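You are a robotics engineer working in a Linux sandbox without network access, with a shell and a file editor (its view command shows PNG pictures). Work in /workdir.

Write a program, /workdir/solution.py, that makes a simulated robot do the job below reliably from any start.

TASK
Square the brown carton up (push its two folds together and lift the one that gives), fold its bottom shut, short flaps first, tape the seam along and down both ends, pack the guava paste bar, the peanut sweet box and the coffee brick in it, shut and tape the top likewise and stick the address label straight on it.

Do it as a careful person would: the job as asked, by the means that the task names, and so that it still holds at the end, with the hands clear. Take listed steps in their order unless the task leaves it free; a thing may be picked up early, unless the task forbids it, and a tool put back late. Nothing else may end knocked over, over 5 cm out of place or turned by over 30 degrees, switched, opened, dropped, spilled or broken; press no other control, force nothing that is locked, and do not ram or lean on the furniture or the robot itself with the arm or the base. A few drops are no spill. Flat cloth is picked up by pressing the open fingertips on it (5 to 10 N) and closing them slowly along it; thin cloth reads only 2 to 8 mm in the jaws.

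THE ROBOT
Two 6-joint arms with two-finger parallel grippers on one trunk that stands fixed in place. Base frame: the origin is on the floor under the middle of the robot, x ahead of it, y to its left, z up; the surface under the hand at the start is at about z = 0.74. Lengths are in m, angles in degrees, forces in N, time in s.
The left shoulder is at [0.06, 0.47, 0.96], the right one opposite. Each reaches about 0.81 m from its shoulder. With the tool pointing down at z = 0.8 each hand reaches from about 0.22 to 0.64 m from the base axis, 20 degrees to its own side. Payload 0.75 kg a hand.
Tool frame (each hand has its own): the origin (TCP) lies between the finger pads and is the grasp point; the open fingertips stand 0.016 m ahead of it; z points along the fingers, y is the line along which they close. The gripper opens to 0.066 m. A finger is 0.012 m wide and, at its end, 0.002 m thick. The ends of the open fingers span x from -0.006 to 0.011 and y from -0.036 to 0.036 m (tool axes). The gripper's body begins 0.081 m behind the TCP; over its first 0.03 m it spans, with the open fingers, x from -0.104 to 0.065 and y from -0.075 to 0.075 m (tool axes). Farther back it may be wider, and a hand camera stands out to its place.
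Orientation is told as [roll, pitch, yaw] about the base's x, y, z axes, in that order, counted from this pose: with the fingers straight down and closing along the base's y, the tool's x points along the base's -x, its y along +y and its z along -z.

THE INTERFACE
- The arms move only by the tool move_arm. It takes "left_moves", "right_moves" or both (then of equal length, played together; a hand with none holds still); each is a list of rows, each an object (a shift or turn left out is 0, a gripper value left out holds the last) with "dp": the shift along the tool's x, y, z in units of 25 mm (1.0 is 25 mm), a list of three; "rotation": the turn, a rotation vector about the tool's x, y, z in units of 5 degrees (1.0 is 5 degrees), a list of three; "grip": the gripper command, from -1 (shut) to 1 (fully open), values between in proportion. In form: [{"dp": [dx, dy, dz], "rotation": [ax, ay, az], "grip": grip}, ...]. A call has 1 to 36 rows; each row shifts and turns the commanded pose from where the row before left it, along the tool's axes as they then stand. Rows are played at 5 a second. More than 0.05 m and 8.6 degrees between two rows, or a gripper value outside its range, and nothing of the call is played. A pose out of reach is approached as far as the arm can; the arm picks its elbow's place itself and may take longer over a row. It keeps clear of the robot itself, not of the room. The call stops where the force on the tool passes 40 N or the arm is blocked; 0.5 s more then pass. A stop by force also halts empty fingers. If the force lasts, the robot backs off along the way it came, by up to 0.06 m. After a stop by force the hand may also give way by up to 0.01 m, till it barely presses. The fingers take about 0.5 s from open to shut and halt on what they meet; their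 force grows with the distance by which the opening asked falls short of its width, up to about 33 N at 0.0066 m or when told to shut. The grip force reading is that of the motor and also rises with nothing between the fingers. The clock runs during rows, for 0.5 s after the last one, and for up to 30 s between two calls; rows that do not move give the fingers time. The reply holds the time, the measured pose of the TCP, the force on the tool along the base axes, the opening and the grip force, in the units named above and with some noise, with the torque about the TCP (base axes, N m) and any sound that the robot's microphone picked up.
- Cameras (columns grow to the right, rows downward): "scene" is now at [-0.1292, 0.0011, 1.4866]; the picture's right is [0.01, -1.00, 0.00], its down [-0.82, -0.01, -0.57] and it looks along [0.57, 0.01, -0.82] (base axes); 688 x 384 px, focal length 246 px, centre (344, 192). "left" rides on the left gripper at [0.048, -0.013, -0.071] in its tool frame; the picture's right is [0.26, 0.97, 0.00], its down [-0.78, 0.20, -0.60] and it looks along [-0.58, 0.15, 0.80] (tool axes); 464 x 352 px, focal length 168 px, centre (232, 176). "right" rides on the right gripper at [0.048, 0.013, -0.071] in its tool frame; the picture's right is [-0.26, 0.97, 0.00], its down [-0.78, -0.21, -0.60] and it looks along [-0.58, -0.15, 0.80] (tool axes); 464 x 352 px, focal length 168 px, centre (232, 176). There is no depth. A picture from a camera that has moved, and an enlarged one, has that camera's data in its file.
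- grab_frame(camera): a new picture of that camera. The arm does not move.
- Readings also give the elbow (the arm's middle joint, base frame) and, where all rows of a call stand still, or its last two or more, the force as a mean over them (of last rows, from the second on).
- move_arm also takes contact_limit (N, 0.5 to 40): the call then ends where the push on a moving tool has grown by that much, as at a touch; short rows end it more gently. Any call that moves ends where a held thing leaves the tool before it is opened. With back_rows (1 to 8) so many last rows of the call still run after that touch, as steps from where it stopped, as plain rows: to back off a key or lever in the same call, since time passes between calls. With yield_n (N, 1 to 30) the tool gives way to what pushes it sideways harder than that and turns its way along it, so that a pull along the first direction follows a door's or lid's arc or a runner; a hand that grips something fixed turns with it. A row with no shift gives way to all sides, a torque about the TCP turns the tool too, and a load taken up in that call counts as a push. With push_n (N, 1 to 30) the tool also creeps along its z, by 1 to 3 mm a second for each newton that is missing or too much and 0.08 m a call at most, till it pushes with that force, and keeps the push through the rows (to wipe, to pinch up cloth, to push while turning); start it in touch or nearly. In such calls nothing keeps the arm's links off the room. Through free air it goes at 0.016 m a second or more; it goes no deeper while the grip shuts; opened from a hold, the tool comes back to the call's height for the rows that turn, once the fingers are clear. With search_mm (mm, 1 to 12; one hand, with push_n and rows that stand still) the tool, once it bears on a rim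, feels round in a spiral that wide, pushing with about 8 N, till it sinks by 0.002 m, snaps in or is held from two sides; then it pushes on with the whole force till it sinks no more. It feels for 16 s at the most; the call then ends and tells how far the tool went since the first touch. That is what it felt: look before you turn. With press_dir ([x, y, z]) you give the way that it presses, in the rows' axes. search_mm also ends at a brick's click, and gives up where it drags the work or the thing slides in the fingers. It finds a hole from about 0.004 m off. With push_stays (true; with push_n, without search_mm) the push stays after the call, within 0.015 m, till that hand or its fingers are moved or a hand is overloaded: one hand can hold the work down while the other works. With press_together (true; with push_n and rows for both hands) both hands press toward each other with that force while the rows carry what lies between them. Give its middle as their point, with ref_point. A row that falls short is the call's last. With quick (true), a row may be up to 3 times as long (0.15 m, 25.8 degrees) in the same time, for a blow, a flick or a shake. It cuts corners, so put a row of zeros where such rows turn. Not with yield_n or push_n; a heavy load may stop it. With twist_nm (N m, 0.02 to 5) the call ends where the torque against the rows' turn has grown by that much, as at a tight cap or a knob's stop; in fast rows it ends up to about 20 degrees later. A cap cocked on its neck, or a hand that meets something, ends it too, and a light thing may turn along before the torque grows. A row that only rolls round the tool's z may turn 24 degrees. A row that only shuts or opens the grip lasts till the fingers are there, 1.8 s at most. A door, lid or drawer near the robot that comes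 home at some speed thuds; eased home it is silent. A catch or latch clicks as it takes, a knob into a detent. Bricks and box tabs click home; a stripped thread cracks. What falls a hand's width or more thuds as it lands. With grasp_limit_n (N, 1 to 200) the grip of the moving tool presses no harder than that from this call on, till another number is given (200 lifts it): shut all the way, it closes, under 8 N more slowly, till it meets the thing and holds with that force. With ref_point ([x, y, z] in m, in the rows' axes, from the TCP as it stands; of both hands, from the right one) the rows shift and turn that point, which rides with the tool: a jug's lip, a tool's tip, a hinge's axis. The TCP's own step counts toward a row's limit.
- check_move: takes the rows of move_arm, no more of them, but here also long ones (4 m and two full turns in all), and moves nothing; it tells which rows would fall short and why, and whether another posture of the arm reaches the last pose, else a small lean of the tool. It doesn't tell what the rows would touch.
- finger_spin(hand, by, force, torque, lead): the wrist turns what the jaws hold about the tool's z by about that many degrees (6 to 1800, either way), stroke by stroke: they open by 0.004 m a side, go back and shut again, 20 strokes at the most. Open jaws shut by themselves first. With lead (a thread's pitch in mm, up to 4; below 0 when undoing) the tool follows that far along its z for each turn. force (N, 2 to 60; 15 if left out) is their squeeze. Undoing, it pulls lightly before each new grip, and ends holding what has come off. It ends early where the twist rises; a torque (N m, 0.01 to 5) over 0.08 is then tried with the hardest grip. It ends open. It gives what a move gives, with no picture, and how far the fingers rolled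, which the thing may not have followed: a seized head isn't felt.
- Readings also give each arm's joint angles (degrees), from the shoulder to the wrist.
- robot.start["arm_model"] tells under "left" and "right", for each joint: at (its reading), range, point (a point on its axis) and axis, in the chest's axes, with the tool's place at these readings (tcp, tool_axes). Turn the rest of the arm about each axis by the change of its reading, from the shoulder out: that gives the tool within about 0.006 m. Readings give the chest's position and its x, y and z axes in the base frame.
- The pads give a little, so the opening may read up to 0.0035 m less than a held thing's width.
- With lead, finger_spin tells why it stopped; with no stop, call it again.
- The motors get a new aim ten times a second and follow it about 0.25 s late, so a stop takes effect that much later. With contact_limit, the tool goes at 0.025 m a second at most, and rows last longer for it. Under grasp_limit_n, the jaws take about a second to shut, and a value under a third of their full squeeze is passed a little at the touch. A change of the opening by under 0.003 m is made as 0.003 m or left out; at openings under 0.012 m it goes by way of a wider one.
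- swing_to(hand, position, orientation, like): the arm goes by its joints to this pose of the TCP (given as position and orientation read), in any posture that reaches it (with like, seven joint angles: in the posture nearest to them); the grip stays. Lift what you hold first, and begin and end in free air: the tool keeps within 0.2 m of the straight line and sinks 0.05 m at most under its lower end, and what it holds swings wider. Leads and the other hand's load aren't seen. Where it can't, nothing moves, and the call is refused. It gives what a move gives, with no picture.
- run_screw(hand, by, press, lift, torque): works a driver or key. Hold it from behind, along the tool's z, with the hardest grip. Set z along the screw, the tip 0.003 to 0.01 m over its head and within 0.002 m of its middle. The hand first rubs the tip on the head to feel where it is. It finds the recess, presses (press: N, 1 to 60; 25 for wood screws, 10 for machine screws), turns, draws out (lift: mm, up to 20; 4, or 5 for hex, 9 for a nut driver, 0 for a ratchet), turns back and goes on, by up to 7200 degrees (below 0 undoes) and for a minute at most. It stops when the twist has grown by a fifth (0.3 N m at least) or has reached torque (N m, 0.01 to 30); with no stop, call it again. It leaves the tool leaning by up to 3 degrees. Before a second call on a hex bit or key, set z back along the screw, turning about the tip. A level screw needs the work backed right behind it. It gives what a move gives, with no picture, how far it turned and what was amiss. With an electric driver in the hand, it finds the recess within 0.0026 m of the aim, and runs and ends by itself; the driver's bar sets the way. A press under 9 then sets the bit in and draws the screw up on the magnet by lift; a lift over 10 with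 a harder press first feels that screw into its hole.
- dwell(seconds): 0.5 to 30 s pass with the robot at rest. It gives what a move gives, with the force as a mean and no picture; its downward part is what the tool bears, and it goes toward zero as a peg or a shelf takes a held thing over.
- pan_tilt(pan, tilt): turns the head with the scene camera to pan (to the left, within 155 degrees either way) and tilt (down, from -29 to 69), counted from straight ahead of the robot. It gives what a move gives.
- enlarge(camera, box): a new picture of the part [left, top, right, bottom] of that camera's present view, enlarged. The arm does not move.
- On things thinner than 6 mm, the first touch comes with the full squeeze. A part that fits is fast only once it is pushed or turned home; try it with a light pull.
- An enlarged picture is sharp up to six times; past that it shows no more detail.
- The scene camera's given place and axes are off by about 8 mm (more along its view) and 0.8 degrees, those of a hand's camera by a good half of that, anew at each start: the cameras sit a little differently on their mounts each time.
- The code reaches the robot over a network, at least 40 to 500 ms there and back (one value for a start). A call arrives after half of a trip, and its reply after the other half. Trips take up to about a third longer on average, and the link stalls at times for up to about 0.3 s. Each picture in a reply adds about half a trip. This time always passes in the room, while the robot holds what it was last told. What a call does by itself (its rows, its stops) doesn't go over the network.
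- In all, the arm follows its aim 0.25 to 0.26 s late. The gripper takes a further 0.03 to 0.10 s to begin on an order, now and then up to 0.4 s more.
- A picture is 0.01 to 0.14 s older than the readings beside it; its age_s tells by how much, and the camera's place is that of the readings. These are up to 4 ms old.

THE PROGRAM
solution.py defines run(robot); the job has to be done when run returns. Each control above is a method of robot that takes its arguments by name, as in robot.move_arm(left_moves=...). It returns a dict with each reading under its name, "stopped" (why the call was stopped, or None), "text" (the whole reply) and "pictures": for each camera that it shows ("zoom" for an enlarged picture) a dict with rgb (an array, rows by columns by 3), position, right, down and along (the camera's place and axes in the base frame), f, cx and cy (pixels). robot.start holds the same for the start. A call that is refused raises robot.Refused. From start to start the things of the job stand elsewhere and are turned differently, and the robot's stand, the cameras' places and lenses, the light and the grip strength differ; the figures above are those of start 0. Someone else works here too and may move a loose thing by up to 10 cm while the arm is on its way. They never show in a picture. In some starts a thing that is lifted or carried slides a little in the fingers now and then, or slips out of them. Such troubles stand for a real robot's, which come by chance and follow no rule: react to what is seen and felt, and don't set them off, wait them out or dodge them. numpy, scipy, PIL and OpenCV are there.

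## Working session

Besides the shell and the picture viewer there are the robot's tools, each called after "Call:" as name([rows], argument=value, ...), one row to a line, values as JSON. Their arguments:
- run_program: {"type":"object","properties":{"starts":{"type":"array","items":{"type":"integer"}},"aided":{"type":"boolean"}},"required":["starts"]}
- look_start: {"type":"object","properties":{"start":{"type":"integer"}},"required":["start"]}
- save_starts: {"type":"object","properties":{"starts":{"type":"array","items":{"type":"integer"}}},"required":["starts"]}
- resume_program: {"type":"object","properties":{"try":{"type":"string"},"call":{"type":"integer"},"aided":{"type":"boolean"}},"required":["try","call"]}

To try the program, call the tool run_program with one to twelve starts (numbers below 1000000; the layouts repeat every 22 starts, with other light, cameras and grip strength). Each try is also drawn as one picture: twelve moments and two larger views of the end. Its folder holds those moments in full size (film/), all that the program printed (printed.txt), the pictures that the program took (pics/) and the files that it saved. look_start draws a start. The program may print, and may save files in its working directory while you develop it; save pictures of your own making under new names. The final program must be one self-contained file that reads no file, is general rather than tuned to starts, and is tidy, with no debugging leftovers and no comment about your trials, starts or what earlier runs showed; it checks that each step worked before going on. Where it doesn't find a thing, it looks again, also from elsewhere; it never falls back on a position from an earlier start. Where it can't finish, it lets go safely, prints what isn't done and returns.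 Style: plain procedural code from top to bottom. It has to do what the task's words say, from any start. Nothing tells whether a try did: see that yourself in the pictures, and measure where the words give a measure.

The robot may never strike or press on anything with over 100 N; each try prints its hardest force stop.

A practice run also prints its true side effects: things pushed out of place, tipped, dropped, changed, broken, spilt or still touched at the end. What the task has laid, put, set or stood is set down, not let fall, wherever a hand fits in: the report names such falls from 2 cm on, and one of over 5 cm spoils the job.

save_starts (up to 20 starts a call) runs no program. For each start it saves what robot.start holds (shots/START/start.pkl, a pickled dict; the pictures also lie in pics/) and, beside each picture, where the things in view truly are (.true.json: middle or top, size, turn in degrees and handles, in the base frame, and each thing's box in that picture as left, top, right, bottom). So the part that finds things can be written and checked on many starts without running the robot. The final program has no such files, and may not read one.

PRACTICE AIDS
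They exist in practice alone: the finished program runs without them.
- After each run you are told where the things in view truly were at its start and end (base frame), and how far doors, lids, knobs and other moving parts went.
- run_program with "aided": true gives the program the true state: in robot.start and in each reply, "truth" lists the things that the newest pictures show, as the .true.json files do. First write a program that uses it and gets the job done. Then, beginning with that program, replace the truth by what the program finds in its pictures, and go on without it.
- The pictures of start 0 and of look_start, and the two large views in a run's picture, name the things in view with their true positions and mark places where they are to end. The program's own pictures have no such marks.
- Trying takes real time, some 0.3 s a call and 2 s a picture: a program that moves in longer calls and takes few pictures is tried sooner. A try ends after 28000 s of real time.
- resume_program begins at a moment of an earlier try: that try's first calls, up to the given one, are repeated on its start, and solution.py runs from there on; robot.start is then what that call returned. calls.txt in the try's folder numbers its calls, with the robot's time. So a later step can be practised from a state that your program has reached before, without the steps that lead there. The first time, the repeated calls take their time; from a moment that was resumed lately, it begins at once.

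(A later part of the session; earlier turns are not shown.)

View /tmp/m.png

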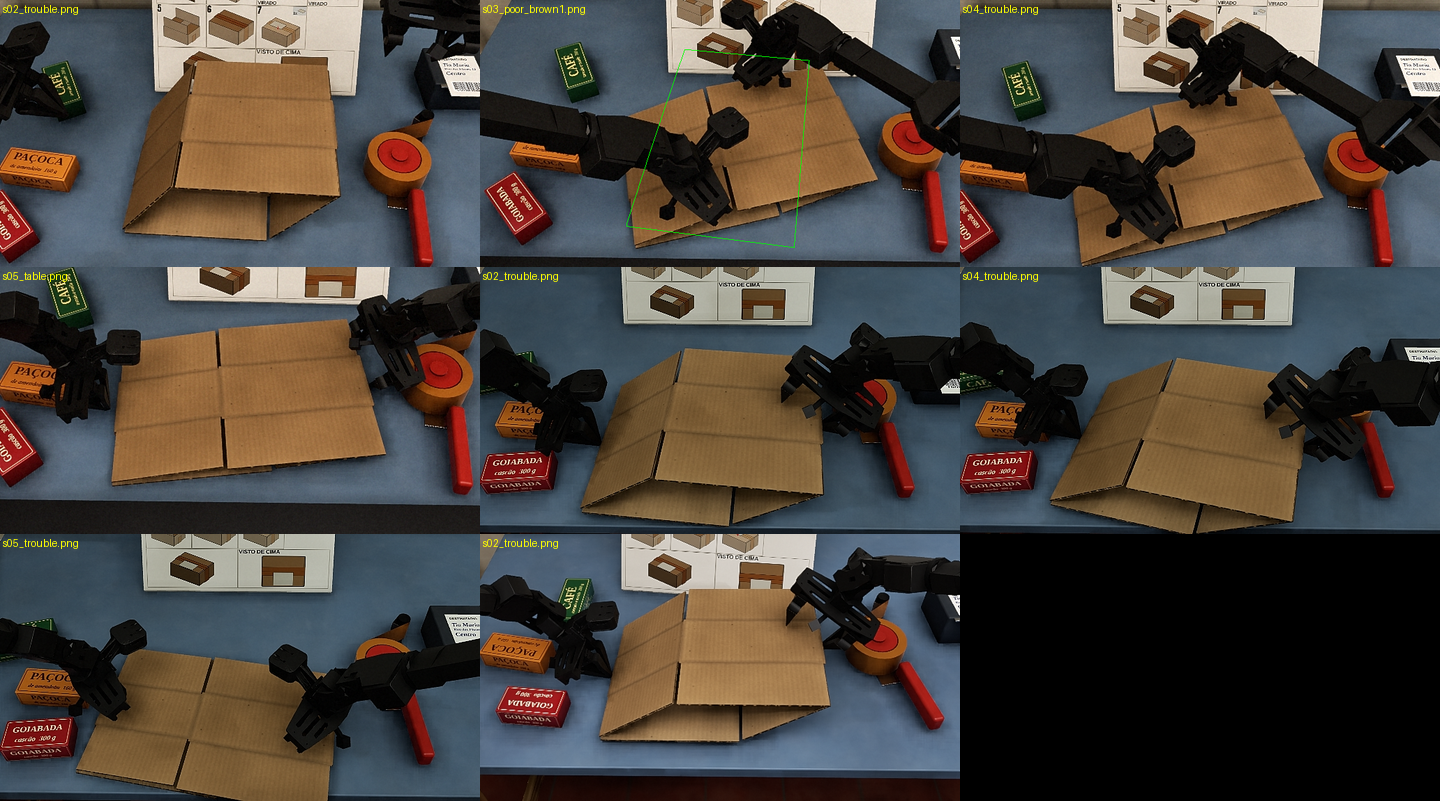

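```bash
cd /workdir/dev; wc -l *.py | tail -80; cat core.py
```

```text
     2 all.py
    84 cal.py
    56 cam.py
   398 core.py
   123 dbg.py
   105 dry.py
    11 e41.py
     7 e42.py
    16 e43.py
    22 e44.py
    11 e45.py
    23 e46.py
     7 e_res.py
     9 e_t.py
   108 flap.py
    36 job.py
    18 k16.py
    26 k18.py
    14 k19.py
    19 k20.py
    20 k21.py
    39 k22.py
    31 k23.py
    20 k24.py
     6 k25.py
     9 k26.py
    14 k27.py
    17 k30.py
    20 k31.py
    17 k32.py
    14 k33.py
    12 k34.py
    16 k35.py
    11 k36.py
    10 k37.py
    21 k38.py
    11 k40.py
     7 k41.py
     7 k42.py
    11 k43.py
    16 k50.py
    26 k51.py
     6 k52.py
     3 k53.py
    17 k54.py
    13 k60.py
    11 k61.py
     6 k62.py
     4 k63.py
    18 k64.py
    83 label.py
    11 lay.py
    13 look.py
    13 mont.py
    23 off.py
   121 pack.py
    22 rect.py
    86 see.py
   140 sq.py
   216 tape.py
   100 things.py
   109 turn.py
    59 x1.py
    26 x2.py
  2550 total
import re
from contextlib import suppress
import numpy as np
import cv2
from scipy.optimize import least_squares, minimize
from scipy.spatial.transform import Rotation as Rot

X, Y, Z = np.eye(3)
DOWN = np.diag([-1.0, 1.0, -1.0])
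HANDS = ('left', 'right')
SIDE = {'left': 1, 'right': -1}
SHOULDER = {'left': np.array([0.06, 0.47, 0.96]), 'right': np.array([0.06, -0.47, 0.96])}
TABLE = 0.74
TIP = 0.0155
STIFFNESS = np.array([78.0, 750.0, 700.0, 33.0, 110.0, 8.0])
SENSE = {'left': np.array([-1, 1, 1, -1, 1, -1]), 'right': np.ones(6)}
PARK = (-10, -15, 100, 0, 80, 0)
S = {}


class Trouble(Exception):
    """A step could not be done."""


# ---------------------------------------------------------------- geometry

def V(*a):
    return np.array(a, float)


def unit(v):
    return np.asarray(v, float) / np.linalg.norm(v)


def rot(axis, deg):
    return cv2.Rodrigues(unit(axis) * np.radians(deg))[0]


def turned(v):
    return cv2.Rodrigues(np.radians(v))[0]


def rotvec(R):
    return Rot.from_matrix(R).as_rotvec(degrees=True)


def wrap(a, period=360.0):
    return (a + period / 2) % period - period / 2


def heading(v):
    return np.degrees(np.arctan2(v[1], v[0]))


def along(deg):
    return V(np.cos(np.radians(deg)), np.sin(np.radians(deg)), 0)


def frame(z, y):
    """Tool axes with the fingers along z, closing as nearly as may be along y."""
    z = unit(z)
    y = unit(y - z * (z @ y))
    return np.stack([np.cross(y, z), y, z], 1)


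def aim(azimuth, tilt, roll=0.0):
    """Tool axes with the fingers tilted from straight down toward the azimuth."""
    return rot(Z, azimuth) @ rot(Y, -tilt) @ DOWN @ rot(Z, roll)


def tip(p, R):
    """The pose that puts the middle of the fingertips at p."""
    return p - TIP * R[:, 2], R


def poke(p, azimuth, tilt):
    return tip(p, aim(azimuth, tilt))


def between(a, b, t):
    return a[0] + (b[0] - a[0]) * t, a[1] @ turned(rotvec(a[1].T @ b[1]) * t)


def forward(h, q):
    """Pose of the TCP at the joint angles q."""
    R, p = rot(Z, q[0]) @ rot(Y, q[1]), SHOULDER[h]
    p = p + R @ V(0.06, 0, 0.3)
    R = R @ rot(Y, q[2])
    p = p + 0.3 * R[:, 2]
    R = R @ rot(Z, q[3]) @ rot(Y, q[4]) @ rot(Z, q[5])
    return p + 0.2 * R[:, 2], R


def joints(h, pose, near=np.zeros(6)):
    """Joint angles for a pose, with the wrist in the posture nearest to `near`."""
    p, R = pose
    w = p - 0.2 * R[:, 2] - SHOULDER[h]
    d = np.clip(np.linalg.norm(w), 0.05, 0.6055)
    lift = np.degrees(np.arctan2(np.hypot(w[0], w[1]), w[2]))
    upper = lift - np.degrees(np.arccos((0.0036 + d * d) / (0.61188 * d)))
    lower = lift + np.degrees(np.arccos((d * d - 0.0036) / (0.6 * d)))
    M = (rot(Z, heading(w)) @ rot(Y, lower)).T @ R
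    bend, a = np.degrees(np.arccos(np.clip(M[2, 2], -1, 1))), heading(M[:, 2])
    if abs(wrap(a - near[3])) > 90:
        a, bend = a + 180, -bend
    a = near[3] + wrap(a - near[3])
    roll = heading(((rot(Z, a) @ rot(Y, bend)).T @ M)[:, 0])
    return V(heading(w), upper - 11.31, lower - upper + 11.31, a, bend, near[5] + wrap(roll - near[5]))


def margin(h, pose, near=np.zeros(6)):
    """Degrees that the tightest joint has to spare at a pose."""
    q = joints(h, pose, near)
    return min(103 + SIDE[h] * q[0], 68 - q[1], q[2] - 24, 165 - q[2], 172 - abs(q[3]), 123 - q[4], q[4] + 100, 172 - abs(q[5]))


# ---------------------------------------------------------------- arms

def take(reply):
    if 'left_position' in reply:
        S['r'] = reply
    note(reply)
    return reply


def wait(seconds):
    take(S['robot'].dwell(seconds=seconds))


def told(h):
    """The hand's pose as the motors tell it."""
    r = S['r']
    return V(*r[h + '_position']), Rot.from_euler('xyz', r[h + '_orientation'], degrees=True).as_matrix() @ DOWN


def read_joints(h):
    return joints(h, told(h), np.delete(S['r'][h + '_joint angles'], 2) * SENSE[h]) + S['offset'][h]


def now(h):
    return forward(h, read_joints(h))


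def force(h):
    return V(*S['r'][h + '_force'])


def width(h):
    return S['r'][h + '_gripper_width']


def holds(h, least=0.001, most=0.064):
    return least < width(h) < most and S['r'][h + '_grip_force'] > 5


def torques(h, q, push, point=TIP * Z):
    """Joint torques with which a point that rides with the tool pushes with the given force."""
    R, p, axes, points = np.eye(3), SHOULDER[h], [], []
    for axis, angle, link in zip((Z, Y, Y, Z, Y, Z), q, (0 * Z, V(0.06, 0, 0.3), 0.3 * Z, 0 * Z, 0.2 * Z, point)):
        axes.append(R @ axis)
        points.append(p)
        R = R @ rot(axis, angle)
        p = p + R @ link
    return np.cross(axes, p - np.array(points)) @ push


def give(h, d):
    """How far the fingertips yield along d for each newton."""
    return np.sum(torques(h, S['q'][h], d) ** 2 / STIFFNESS)


def lead(h, q):
    """What the command has to lie beyond the joint angles q, for sag, friction and the push asked."""
    upper, hand = 0.306 * np.sin(np.radians(q[1] + 11.3)), 0.7 * torques(h, q, -Z)
    hand[1] = 0.15 * forward(h, q)[1][:, 2] @ along(q[0])
    drag = V(0.15, 0.52 + 1.6 * max(upper, 0), 0.52, 0.22, 0.27, 0.25)
    sag = V(0, -0.45 - 3.3 * upper - 1.9 * hand[1], -0.4, -1.6 * hand[3], -0.15 * np.cos(np.radians(q[3])) - 1.6 * hand[4], 0)
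    effort = torques(h, q, S['push'][h], S['point'][h]) + torques(h, q, *S['load'][h])
    return drag * S['slip'][h] + sag + S['bias'][h] + np.degrees(effort / STIFFNESS) - S['offset'][h]


def bear(h, weight=0.0, middle=0 * Z, point=TIP * Z):
    """Note what the hand carries, and with which point of that it will push; both in the tool's axes."""
    S['load'][h], S['point'][h] = (weight * Z, middle), point


def adopt(h):
    """Take the place where the hand is for the place where it should be."""
    S['goal'][h], S['q'][h] = now(h), read_joints(h)


def settle(h, push):
    """Start afresh from the readings, knowing only with what force the hand pushes."""
    adopt(h)
    S['push'][h] = push
    S['cmd'][h] = forward(h, S['q'][h] + lead(h, S['q'][h]))[0], S['cmd'][h][1]


def begin(robot):
    S.update(robot=robot, goal={}, q={}, cmd={}, slip={}, bias={}, push={}, point={}, load={}, whole={}, taken={}, drifted=set(HANDS))
    S.update(offset={h: np.zeros(6) for h in HANDS}, mount={c: np.zeros(6) for c in HANDS + ('scene',)})
    take(robot.start)
    for h in HANDS:
        S['slip'][h], S['bias'][h], S['push'][h] = np.zeros(6), np.zeros(6), np.zeros(3)
        bear(h)
        adopt(h)
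        S['cmd'][h] = forward(h, S['q'][h] + lead(h, S['q'][h]))


def commands(paths, push):
    """For each row, the pose to send to each hand, so that it passes its path with the push asked."""
    count = len(next(iter(paths.values())))
    steps = {h: (f - S['push'][h]) / count for h, f in push.items()}
    sent = [{h: S['cmd'][h] for h in paths}]
    for k in range(count):
        row, last = {}, sent[-1]
        for h, path in paths.items():
            q = joints(h, path[k], S['q'][h])
            check_reach(h, path[k], q)
            S['push'][h] = S['push'][h] + steps.get(h, 0)
            S['slip'][h] = np.clip(S['slip'][h] + (q - S['q'][h]) / 0.2, -1, 1)
            S['q'][h], S['goal'][h], row[h] = q, path[k], forward(h, q + lead(h, q))
        n = 1 + int(max(max(np.linalg.norm(row[h][0] - last[h][0]) / 0.048,
                            np.linalg.norm(rotvec(last[h][1].T @ row[h][1])) / 8.4) for h in paths))
        sent += [{h: between(last[h], row[h], (i + 1) / n) for h in paths} for i in range(n)]
    return sent


def play(paths, grips, push=None, **options):
    """Play poses at five a second, easing over to the push asked."""
    everything = commands(paths, push or {})
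    for first in range(0, len(everything) - 1, 36):
        sent, rows = everything[first:first + 37], {}
        for h in paths:
            rows[h + '_moves'] = [{'dp': (a[h][1].T @ (b[h][0] - a[h][0]) / 0.025).tolist(),
                                   'rotation': (rotvec(a[h][1].T @ b[h][1]) / 5).tolist(),
                                   **({'grip': float(grips[h])} if h in grips else {})} for a, b in zip(sent, sent[1:])]
        reply = take(S['robot'].move_arm(**rows, **options))
        S['cmd'].update(sent[-1])
        if first + 37 >= len(everything):
            S['q'].update({h: joints(h, S['goal'][h], read_joints(h)) for h in paths if abs(read_joints(h) - S['q'][h])[3] > 90})
        why = reply['stopped'] or next((key for key in reply if 'out of reach' in key), None)
        if why or 'push_n' in options:
            S['drifted'] |= set(paths)
        if why:
            said(why)
            row = re.search(r'row (\d+)', why)
            for h in paths:
                adopt(h)
                S['push'][h] = np.zeros(3)
                if not reply['stopped']:
                    S['cmd'][h] = forward(h, S['q'][h] + lead(h, S['q'][h]))
                elif row and "row's line" in why:
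                    k = min(int(row.group(1)), len(sent) - 1)
                    (a, _), (b, R) = sent[k - 1][h], sent[k][h]
                    S['cmd'][h] = a + (b - a) * ((told(h)[0] - a) @ (b - a)) / ((b - a) @ (b - a) + 1e-9), R
                else:
                    S['cmd'][h] = told(h)
            raise Trouble('a move was cut short (%s)' % why.split(';')[0])


def move(left=None, right=None, speed=0.18, turn=35, grips=None, hold=0, **options):
    """Move one or both hands in straight lines through a pose or a list of poses."""
    ways = {h: w if isinstance(w, list) else [w] for h, w in zip(HANDS, (left, right)) if w is not None}
    paths, last = {h: [] for h in ways}, dict(S['goal'])
    for k in range(max(len(w) for w in ways.values())):
        goal = {h: w[min(k, len(w) - 1)] for h, w in ways.items()}
        n = max(max(np.linalg.norm(goal[h][0] - last[h][0]) / speed,
                    np.linalg.norm(rotvec(last[h][1].T @ goal[h][1])) / turn) for h in ways)
        n = max(1, int(np.ceil(5 * n - 1e-6)))
        for h in ways:
            paths[h] += [between(last[h], goal[h], (i + 1) / n) for i in range(n)]
        last.update(goal)
    play({h: paths[h] + [last[h]] * hold for h in ways}, grips or {}, **options)


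def glide(goal, **options):
    """Move the arms evenly to these joint angles."""
    rows = 1 + int(max(np.abs((q - S['q'][h]) / (6, 6, 7, 9, 9, 12)).max() for h, q in goal.items()))
    play({h: [forward(h, S['q'][h] + (q - S['q'][h]) * (k + 1) / rows) for k in range(rows)] for h, q in goal.items()}, {}, **options)


def swing(h, pose, near=np.zeros(6)):
    """Go to a pose by the joints, into the wrist posture nearest to `near`."""
    def reaches(q):
        slip = np.clip((q - S['q'][h]) / 0.2, -1, 1)
        S['slip'][h], S['bias'][h], S['push'][h] = slip, np.zeros(6), np.zeros(3)
        p, R = forward(h, q + lead(h, q))
        with suppress(S['robot'].Refused):
            reply = take(S['robot'].swing_to(hand=h, position=p.tolist(), like=np.insert(q * SENSE[h], 2, 0).tolist(),
                                             orientation=Rot.from_matrix(R @ DOWN).as_euler('xyz', degrees=True).tolist()))
            S['goal'][h], S['q'][h], S['cmd'][h] = forward(h, q), q, (p, R)
            S['drifted'].discard(h)
            require(not reply['stopped'], 'the %s arm met something' % h)
            return True
        said('swing refused %s %s' % (S['q'][h].round(), q.round()))
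    goal = joints(h, pose, near)
    if not reaches(goal):
        for q in ((goal + S['q'][h]) / 2 + V(0, -8, -5, 0, 0, 0), goal):
            if not reaches(q):
                glide({h: q})


def park(*hands):
    """Take the hands up and aside, out of the scene camera's way."""
    for h in hands:
        swing(h, forward(h, PARK * SENSE[h]))


def back(pose, d):
    return pose[0] - d * pose[1][:, 2], pose[1]


def withdraw():
    """Draw the hands back and up from wherever they are, as far as the arms allow, and park them."""
    for h in HANDS:
        if not holds(h):
            bear(h)
        if np.abs(S['q'][h] - PARK * SENSE[h]).max() > 3:
            for way in (-0.06 * S['goal'][h][1][:, 2], 0.08 * Z + 0.04 * unit(SHOULDER[h] - S['goal'][h][0])):
                if S['goal'][h][0][2] < 1.04:
                    with suppress(Trouble):
                        shift(h, way, push=0 * Z)
            park(h)


def put_back(h):
    """Set what the hand holds down where it was taken."""
    (p, R), posture = S['taken'].pop(h)
    withdraw()
    swing(h, (p + 0.15 * Z, R), posture)
    go(h, (p + 0.05 * Z, R), speed=0.08)
    learn(h)
    go(h, (p, R), speed=0.04, hold=1)
    bear(h)
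    grip(h, min(width(h) / 0.033 - 0.3, 1))
    go(h, back((p, R), 0.07), speed=0.06)


def attempt(step, *args):
    """Do a step, beginning it again if it goes wrong."""
    for _ in range(3):
        try:
            return step(*args)
        except Trouble as trouble:
            failed(step, trouble)
            withdraw()
    return step(*args)


def go(h, way, grip=None, push=None, **options):
    move(**{h: way}, grips=None if grip is None else {h: grip}, push=None if push is None else {h: push}, **options)


def shift(h, d, **options):
    go(h, (S['goal'][h][0] + d, S['goal'][h][1]), **options)


def grip(h, value, **options):
    play({h: [S['goal'][h]]}, {h: value}, **options)


def press(h, newtons):
    """Lean on what is under the fingertips, and go on leaning."""
    go(h, S['goal'][h], push_n=newtons, press_dir=list(S['goal'][h][1].T @ -Z), push_stays=True, hold=8)
    settle(h, -newtons * Z)


def learn(*hands):
    """In free air: learn by how much the joints miss their aim, and allow for it from now on."""
    for h in hands:
        p, R = now(h)
        if h in S['drifted']:
            S['drifted'].discard(h)
            S['cmd'][h], p = (S['cmd'][h][0] - lag(h), S['cmd'][h][1]), S['goal'][h][0]
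        miss = S['q'][h] - joints(h, (p, R), S['q'][h])
        if abs(S['q'][h][4]) < 15:
            miss[5], miss[3] = miss[5] + miss[3], 0
        S['bias'][h] = np.clip(S['bias'][h] + miss, -5, 5)


def arrive(*hands, within=0.003):
    """In free air: make good what the hands still miss of their aim."""
    for _ in range(3):
        if max(np.linalg.norm(lag(h)) for h in hands) < within:
            return
        learn(*hands)
        move(**{h: S['goal'][h] for h in hands}, hold=1)


def require(condition, complaint):
    if not condition:
        raise Trouble(complaint)


def lag(h):
    """From where the hand is to where it should be."""
    return S['goal'][h][0] - now(h)[0]
```

```bash
cd /workdir/dev; cat cam.py see.py
```

```text
# ---------------------------------------------------------------- cameras

def posed(P, offset, mount):
    """The picture with its camera's true place and axes, given the joints' offsets and the cameras' seats on their mounts."""
    camera, q, eye, C = P['told']
    eye, C = eye + C @ mount[camera][:3], C @ turned(mount[camera][3:])
    if camera in HANDS:
        (p, R), (true_p, true_R) = forward(camera, q), forward(camera, q + offset[camera])
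        eye, C = true_p + true_R @ R.T @ (eye - p), true_R @ R.T @ C
    return {**P, 'eye': eye, 'C': C}


def view(P, camera):
    q = read_joints(camera) - S['offset'][camera] if camera in HANDS else None
    return posed({'rgb': np.ascontiguousarray(P['rgb']), 'f': P['f'], 'middle': V(P['cx'], P['cy']) - 0.5,
                  'told': (camera, q, V(*P['position']), np.stack([P['right'], P['down'], P['along']], 1))}, S['offset'], S['mount'])


def project(P, points):
    d = (points - P['eye']) @ P['C']
    return P['middle'] + P['f'] * d[..., :2] / np.maximum(d[..., 2:], 0.01)


def rays(P, pixels):
    return np.insert((pixels - P['middle']) / P['f'], 2, 1, axis=-1) @ P['C'].T


def land(P, pixels, point, normal=Z):
    """Where the rays through some pixels meet a plane."""
    d = rays(P, pixels)
    return P['eye'] + d * ((point - P['eye']) @ normal / (d @ normal))[..., None]


def sample(P, values, points):
    """The values that a map of the picture has along rows of points."""
    return cv2.remap(values, project(P, points).astype('f'), None, cv2.INTER_LINEAR)


def picture(camera):
    P = view(take(S['robot'].grab_frame(camera=camera))['pictures'][camera], camera)
    S['whole'][camera] = P, now(camera) if camera in HANDS else None
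    return P


def close_up(point, span, camera='scene'):
    """An enlarged picture of what lies round a point, about `span` metres wide."""
    P, pose = S['whole'][camera]
    if camera in HANDS:
        p, R = now(camera)
        point = pose[0] + pose[1] @ R.T @ (point - p)
    size = V(*P['rgb'].shape[1::-1])
    half = size / 2 * min(1, P['f'] * span / np.linalg.norm(point - P['eye']) / size[0])
    c = np.clip(project(P, point), half, size - half)
    return view(take(S['robot'].enlarge(camera=camera, box=[*map(float, c - half), *map(float, c + half)]))['pictures']['zoom'], camera)


# ---------------------------------------------------------------- finding things

def colours(P):
    """For each colour of interest, a map that is 1 where it shows, -1 where it does not, and 0 where it may be hidden."""
    hue, sat, val = cv2.split(cv2.cvtColor(cv2.GaussianBlur(P['rgb'].astype('f') / 255, (0, 0), 0.8), cv2.COLOR_RGB2HSV))
    warm, red, green = (hue > 17) & (hue < 50), (hue < 10) | (hue > 335), (hue > 60) & (hue < 175)
    shows = {'brown': warm & (sat > 0.3) & (sat <= 0.7), 'orange': warm & (sat > 0.7), 'amber': warm & (sat > 0.4),
             'white': (sat < 0.12) & (val > 0.55), 'red': red & (sat > 0.45), 'green': green & (sat > 0.3),
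             'not blue': ((hue < 185) | (hue > 270)) & (sat > 0.15)}
    hidden = (val < 0.09) | (val < 0.45) & (sat * val < 0.05)
    result = {name: np.where(cv2.morphologyEx(mask.astype(np.uint8), cv2.MORPH_CLOSE, np.ones((7, 7))), 1.0, -1.0) for name, mask in shows.items()}
    result['brown'][shows['orange'] | shows['red'] | shows['green'] | shows['white']] = 0
    for name, tint in (('red', red | (hue > 290)), ('orange', warm & (val > 0.75)), ('green', green), ('not blue', sat < 0.15)):
        result[name][(result[name] < 0) & (tint | shows['white'])] = 0
    return {name: (values * ~hidden).astype('f') for name, values in result.items()}


def block(low, high):
    return V(*[(x, y, z) for x in (low[0], high[0]) for y in (low[1], high[1]) for z in (low[2], high[2])])


def drum(x, y, radius, *heights):
    return V(*[V(x, y, z) + radius * along(a) for z in heights for a in range(0, 360, 12)])


def placed(parts, p, R):
    return [(colour, p + points @ R.T) for colour, points in parts]


def paint(P, parts):
    """Where each colour of a thing should show. Its parts are convex, and later ones cover earlier ones."""
    canvas, names = np.zeros(P['rgb'].shape[:2], np.uint8), sorted({colour for colour, _ in parts})
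    for colour, points in parts:
        outline = cv2.convexHull(np.clip(16 * project(P, points), -1e5, 1e5).astype(np.int32))
        cv2.fillConvexPoly(canvas, outline, 1 + names.index(colour), shift=4)
    return {colour: cv2.inRange(canvas, 1 + k, 1 + k) for k, colour in enumerate(names)}


def maps(P):
    if 'maps' not in P:
        P['maps'] = colours(P)
    return P['maps']


def support(P, parts):
    """Pixels that bear a thing out, less those that speak against it."""
    return sum(cv2.mean(maps(P)[colour], mask)[0] * cv2.countNonZero(mask) for colour, mask in paint(P, parts).items())


def shares(pictures, parts):
    """How much of a thing is in sight, how much of that has the thing's colour, and how much of what lies round it."""
    inside, around = [], []
    for P in pictures:
        for colour, mask in paint(P, parts).items():
            inside.append(maps(P)[colour][mask > 0])
            around.append(maps(P)[colour][cv2.dilate(mask, np.ones((25, 25))) > cv2.dilate(mask, np.ones((9, 9)))])
    inside, around = np.concatenate(inside), np.concatenate(around)
    return np.count_nonzero(inside) / (len(inside) + 1), *(np.sum(v > 0) / (np.count_nonzero(v) + 1) for v in (inside, around))


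def fit(pictures, shape, guess, steps, trust=0.0):
    """The figures with which a shape covers its colours best; `trust` holds them to the guess."""
    def misfit(x):
        return trust * x @ x - sum(support(P, shape(*(guess + x * steps))) for P in pictures)
    x = np.zeros(len(steps))
    for size in (1, -0.4, 0.15):
        simplex = x + size * np.eye(len(x) + 1, len(x), -1)
        x = minimize(misfit, x, method='Nelder-Mead', options={'initial_simplex': simplex, 'xatol': 0.01, 'fatol': 5}).x
    return guess + x * steps


def within(p, region):
    return np.all(region[0] < p[:2]) and np.all(p[:2] < region[1])


def search(P, shape, turns, region):
    """The best of these turns and the best place for a thing, trying each patch of its colour in that region of the table."""
    colour = shape(0, 0, *turns[0])[-1][0]
    _, _, stats, patches = cv2.connectedComponentsWithStats((maps(P)[colour] > 0).astype(np.uint8))
    guesses = []
    for turn in turns:
        middle = shape(0, 0, *turn)[-1][1].mean(0)
        guesses += [V(*(p - middle)[:2], *turn) for p in land(P, patches[1:][stats[1:, 4] > 40], middle) if within(p, region)]
    return guesses and [max(guesses, key=lambda g: support(P, shape(*g)))]
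```

```bash
cd /workdir/dev; cat things.py sq.py
```

```text
# ---------------------------------------------------------------- the things' shapes

GOODS = {'guava paste bar': ('red', V(0.11, 0.055, 0.038), 3.0), 'peanut sweet box': ('orange', V(0.125, 0.056, 0.038), 1.6),
         'coffee brick': ('green', V(0.13, 0.057, 0.042), 2.0)}
GUN = [('orange', drum(0.0355, 0.011, 0.052, -0.024, 0.024)), ('red', drum(0.0355, 0.011, 0.036, 0.026)),
       ('red', block((-0.153, -0.0268, -0.014), (-0.025, -0.0078, 0.014)))]
BAND = [('amber', np.r_[drum(0.1415, -0.0505, 0.0125, -0.024, 0.024), drum(0.087, 0.015, 0, -0.024, 0.024)])]
LABEL = [('white', block((-0.057, -0.038, 0), (0.057, 0.038, 0)))]
INVERTED, UPRIGHT, GUN_LEVEL, FEEDER = 0.187, 0.1025, 0.769, 0.815


def flat_on(parts, z):
    """A shape for fit(): the parts, lying level at the height z."""
    return lambda x, y, yaw: placed(parts, V(x, y, z), rot(Z, yaw))


def ware(name):
    colour, size, _ = GOODS[name]
    return flat_on([(colour, block(-size / 2, size / 2))], TABLE + size[2] / 2)


def tube(x, y, yaw, angle=2):
    """The carton lying on its front wall, whose middle is at x, y, with the side walls raised by the angle."""
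    up = 0.17 * rot(X, -angle) @ -Y
    ring = [V(0, e, z) + k * up for e in (-0.1225, 0.1225) for k in (0, 1) for z in (0.001, 0.007)]
    return placed([('brown', V(*[p + u * X for p in ring for u in (-0.135, 0.135)]))], V(x, y, TABLE), rot(Z, yaw))


def carton(rim, short, near, far):
    """The standing carton, with its short flaps and its near and far long flap bent in by these angles."""
    parts = []
    for s, long in ((-1, near), (1, far)):
        parts.append(block((-0.082, -0.002, 0), (0.082, 0.002, 0.085)) @ rot(X, s * short).T + V(0, s * 0.1215, rim - 0.003))
        parts.append(block((-0.002, -0.118, 0), (0.002, 0.118, 0.085)) @ rot(Y, -s * long).T + V(s * 0.0865, 0, rim))
    parts.append(block((-0.0885, -0.1235, 0), (0.0885, 0.1235, rim)))
    return flat_on([('brown', points) for points in parts], TABLE)


def confirm(shape, guess, span, camera='scene', trust=0.0):
    """The figures of a thing that should be near the guess, from an enlarged picture; None if it isn't there."""
    P = close_up(shape(*guess)[-1][1].mean(0), span, camera)
    x = fit([P], shape, guess, V(0.008, 0.008, 4, 8)[:len(guess)], trust)
    visible, coloured, spilt = shares([P], shape(*x)); seen(P, shape, guess, x, camera, visible, coloured, spilt)
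    sure = coloured > 0.92 and spilt < 0.4 if shape(*x)[0][0] == 'brown' else coloured > 0.77
    return x if visible > 0.4 and sure else None


def find(what, shape, turns, side, span):
    """Look for a thing on the table: with the head, and failing that with the hands from several places."""
    spots = [(x, s * y) for x, y in ((0.36, 0.35), (0.46, 0.45), (0.34, 0.2), (0.3, 0.55)) for s in ([side] if side else (1, -1))]
    region = (0.26, 0 if side > 0 else -0.65), (0.85, 0 if side < 0 else 0.65)
    for spot in [None, None] + spots:
        camera = 'scene'
        if spot:
            camera = HANDS[spot[1] < 0]
            swing(camera, (V(*spot, 1.08), DOWN))
            wait(0.5)
        for guess in search(picture(camera), shape, [np.atleast_1d(turn) for turn in turns], region):
            x = confirm(shape, guess, span, camera)
            x = x if x is None else confirm(shape, x, span, camera)
            if x is not None and within(x, region):
                return x
        withdraw()
    raise Trouble('the %s is nowhere to be seen' % what)


def find_ware(name):
    return find(name, ware(name), range(0, 180, 15), 1, 0.4)


def find_gun():
    return find('tape gun', flat_on(GUN, GUN_LEVEL), range(-180, 180, 10), -1, 0.7)


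def standing(x, y, yaw, shut=0):
    """The standing carton, as far as it has been folded, or with its long flaps as far in as `shut`."""
    return carton(S['rim'], S['short'], max(S['near'], shut), max(S['far'], shut))(x, y, yaw)


def find_carton():
    """The middle and turn of the standing carton."""
    x = confirm(standing, S['carton'], 0.8)
    if x is None:
        x = find('carton', standing, [(S['carton'][2] + turn, shut) for turn in range(-45, 46, 15) for shut in (0, 52, 90)], 0, 0.8)
        if x[3] > 35:
            S['near'] = S['far'] = max(S['far'], min(x[3], 90))
    S['carton'] = x[:3]
    return V(*x[:2], TABLE), x[2]


def stays(shape, x, span, camera='scene'):
    """Make sure, with the hands close to a thing, that it has not been moved. Returns where it is seen."""
    again = confirm(shape, x, span, camera, trust=400)
    if again is None and camera in HANDS:
        again = confirm(lambda *y: [('not blue', points) for _, points in shape(*y)], x, span, camera, trust=400)
    if again is None or np.linalg.norm((again - x)[:2]) > 0.015 or abs(again[2] - x[2]) > 6:
        raise Trouble('something was moved while the hand was on its way')
    return again


# ---------------------------------------------------------------- squaring

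MIDDLE = V(0.42, 0.0, TABLE)


def both(value):
    return dict.fromkeys(HANDS, value)


def outline(parts):
    """Points along the edges of a thing, as seen from above."""
    hulls = [cv2.convexHull(points[:, :2].astype('f'))[:, 0] for _, points in parts]
    return np.concatenate([np.linspace(hull, np.roll(hull, 1, 0), 1 + 48 // len(hull)).reshape(-1, 2) for hull in hulls])


def room(x, others):
    """How far other things are from the flat carton, and how far from the fingers that will square it."""
    points = (others - x[:2]) @ rot(Z, x[2])[:2, :2]
    def gap(low, high):
        d = np.maximum(low - points, points - high)
        return (np.linalg.norm(np.maximum(d, 0), axis=1) + np.minimum(d.max(1), 0)).min()
    return gap(V(-0.135, -0.293), V(0.135, 0.123)), min(gap(V(-0.022, 0), V(0.022, 0.17)), gap(V(-0.055, -0.325), V(0.075, 0)))


def best_place(x, others):
    """The nearest place to which the flat carton can be slid so that the fingers have room and the arms reach well."""
    def merit(goal):
        brushes = min(room(x + (goal - x) * t, others)[0] for t in (0.5, 1)) - min(room(x, others)[0], 0.005)
        return (min(room(goal, others)[1], 0.008) + 2 * min(brushes, 0) - 0.001 * max(abs(goal[2]) - 10, 0)
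                - 0.03 * np.linalg.norm((goal - x) * (1, 1, 0.003)) - 0.003 * np.any(goal != x))
    return max([x] + [V(a, x[1] + b, yaw) for a in np.arange(0.375, max(x[0], 0.39), 0.015)
                      for b in np.arange(-0.06, 0.061, 0.01) for yaw in (-10, -5, 0, 5, 10)], key=merit)


def slide_flat(start, goal):
    """Slide the flat carton with the fingertips on it."""
    def hands(x, z):
        return {h: poke(V(*x[:2], TABLE + z) + v * along(x[2] + 90), -SIDE[h] * 50, 20) for h, v in zip(HANDS, (0.08, -0.23))}
    for h in HANDS:
        swing(h, hands(start, 0.15)[h])
    move(**hands(start, 0.05), grips=both(-1))
    stays(tube, start, 0.9)
    move(**hands(start, 0.028), speed=0.05)
    learn(*HANDS)
    move(**hands(start, 0.01), speed=0.04, push=both(-7 * Z), hold=2); sh('onflat',*HANDS,a=True)
    drag = {h: 2 * unit(hands(goal, 0)[h][0] - hands(start, 0)[h][0]) - 7 * Z for h in HANDS}
    move(**hands(start + 0.15 * (goal - start), 0.01), speed=0.03, push=drag)
    move(**hands(goal, 0.01), speed=0.04, hold=2); sh('slid',*HANDS,a=True)
    move(**hands(goal, 0.03), speed=0.05, push=both(0 * Z))
    move(**hands(goal, 0.15))


def stop_pose(c, yaw, tilt, out=0.0, up=0.0):
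    """The left hand's shut fingers against the left fold of the lying carton."""
    u = along(yaw)
    return tip(c + (0.124 + out) * along(yaw + 90) + (0.002 + up) * Z, frame(rot(u, -tilt) @ -Z, u))


def hook_pose(c, yaw, angle, out=0.0, up=0.0):
    """The right hand's open jaws at the right fold, when that is raised by the angle."""
    u, v = along(yaw), along(yaw + 90)
    roll, tilt, lean, under = (np.interp(angle, (0, 14, 55, 90), k) for k in (
        (-75, -75, 0, 0), (20, 20, 28, 28), (-5, -5, 10, 15), (0.012, 0.012, 0.028, 0.031)))
    R = rot(Z, yaw + roll) @ rot(X, tilt) @ DOWN @ rot(Y, -lean)
    fold = c - 0.12 * v + 0.0035 * Z + 0.17 * rot(u, -angle) @ -v
    inward = np.interp(angle, (14, 55, 65, 90, 125), (-0.005, 0.014, 0.01, -0.0035, -0.024))
    return tip(fold + (0.0035 - under + up) * Z + (inward - out) * v + 0.034 * R[:, 1], R)


def find_flat():
    """Find the flat carton, and slide it to where there is room to square it."""
    others = outline(flat_on(GUN, 0)(*find_gun()) + [part for name in GOODS for part in ware(name)(*find_ware(name))])
    for slides in range(3):
        x = find('carton', tube, range(-40, 41, 10), 0, 0.9)
        goal = best_place(x, others); tell('room', x, room(x, others), goal, room(goal, others))
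        if slides == 2 or np.linalg.norm((goal - x) * (1, 1, 0.002)) < 0.008:
            return x
        slide_flat(x, goal)


def open_up(x):
    """Push the folds together and lift the right one, till the walls stand upright in the middle of the table."""
    def squeeze(f, left, right):
        return {'left': -f * along(yaw + 90) - left * Z, 'right': f * along(yaw + 90) - right * Z}
    def span():
        (p, R), (q, Q) = now('left'), now('right')
        return np.linalg.norm(p + TIP * R[:, 2] - q - Q @ V(0, -0.034, TIP))
    start = c, yaw = V(*x[:2], TABLE), x[2]
    swing('left', stop_pose(c, yaw, 10, 0.012, 0.15))
    swing('right', hook_pose(c, yaw, 2, 0.01, 0.15))
    move(stop_pose(c, yaw, 10, 0.012, 0.07), hook_pose(c, yaw, 2, 0.01, 0.07), grips={'left': -1, 'right': 1})
    stays(tube, x, 0.9)
    move(stop_pose(c, yaw, 10, 0.012, 0.022), hook_pose(c, yaw, 2, 0.01, 0.022), speed=0.05)
    learn(*HANDS)
    move(stop_pose(c, yaw, 15, 0.012, 0.004), hook_pose(c, yaw, 2, 0.01, 0.004), speed=0.04, push_n=4, hold=5); sh('table',*HANDS); snap('table',c-0.08*Y)
    move(stop_pose(c, yaw, 27, 0, 0.004), hook_pose(c, yaw, 2, 0, 0.004), speed=0.02, push_n=4, push=squeeze(4, 0, 0), hold=2)
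    move(stop_pose(c, yaw, 27, 0, 0.004), hook_pose(c, yaw, 2, 0, 0.004), push=squeeze(18, 2, 0), hold=4); sh('squeezed',*HANDS,a=True)
    flat = span()
    for angle, f, t in ((7, 18, 0), (14, 18, 0), (24, 14, 0), (36, 11, 0.1), (50, 10, 0.3), (62, 9, 0.7), (72, 8, 1)):
        c, yaw = start[0] + t * (MIDDLE - start[0]), start[1] * (1 - t)
        up = np.interp(angle, (36, 62), (0, 0.03))
        f = min(f, 0.058 / give('right', along(yaw + 90))) if angle > 7 else f
        move(stop_pose(c, yaw, 27 + 25 * t, 0.002 * t - up / np.tan(np.radians(angle)), 0.004 + up), hook_pose(c, yaw, angle, 0, 0.004),
             speed=0.06, turn=20, push=squeeze(f, 2 - 2 * t, 0)); tell(angle, round(1000*flat), round(1000*(flat-span())), T.get('left wall',{}).get('now'))
        if angle == 36 and not 0.008 < flat - span() < 0.04:
            move([stop_pose(c, yaw, 27, 0, 0.004)], [hook_pose(c, yaw, a, 0, 0.004) for a in (24, 14, 4)], speed=0.07, push=squeeze(4, 0, 0))
            move(stop_pose(c, yaw, 15, 0.012, 0.01), hook_pose(c, yaw, 2, 0.01, 0.01), speed=0.04, push=both(0 * Z))
            raise Trouble('the carton does not open')
    for f in (5, 7, 9, 11):
        move(stop_pose(c, yaw, 55, 0.002, 0.034), hook_pose(c, yaw, 90), speed=0.06, push=squeeze(f, 0, 2)); sh('upright%d'%f,*HANDS,a=True)
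        if (lag('right') - lag('left')) @ Y < 0:
            break
    go('right', S['goal']['right'], push_n=13, press_dir=list(S['goal']['right'][1].T @ -Z), hold=7); sh('press',*HANDS,a=True)
    go('left', [stop_pose(c, yaw, 55, 0.02, 0.04), stop_pose(c, yaw, 50, 0.04, 0.09), stop_pose(c, yaw, 40, 0.15, 0.15)], push=0 * Z)


def overbend():
    """With the right hand on the carton's upper corner, lean the walls so far over that they spring back to square."""
    def leaning(angle, tilt=8):
        R = rot(X, tilt) @ DOWN @ rot(Y, -20)
        return tip(finger + 0.17 * (rot(X, -angle) @ -Y - Z) - 0.034 * R[:, 1], R)
    p, R = now('right')
    finger = p + R @ V(0, 0.034, TIP)
    settle('right', -13 * Z)
    go('right', [leaning(95, 18), leaning(104)], push_n=12, speed=0.04)
    settle('right', -11 * Z)
    go('right', [leaning(a) for a in (111, 118, 125, 132)], speed=0.05, push=-3 * Z, hold=30); sh('over','right',a=True)
    go('right', [leaning(a) for a in (115, 105, 95)], speed=0.05, push=0 * Z)
    shift('right', V(0, -0.02, 0.06))
    shift('right', V(0, -0.15, 0.03))


def square():
    open_up(find_flat())
    overbend()
    x = find('carton', tube, [(yaw, angle) for yaw in (-15, 0, 15) for angle in (2, 30, 60, 90)], 0, 0.8); sh('square',a=True)
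    require(75 < x[3] < 105, 'the carton does not stay square')
    return x
```

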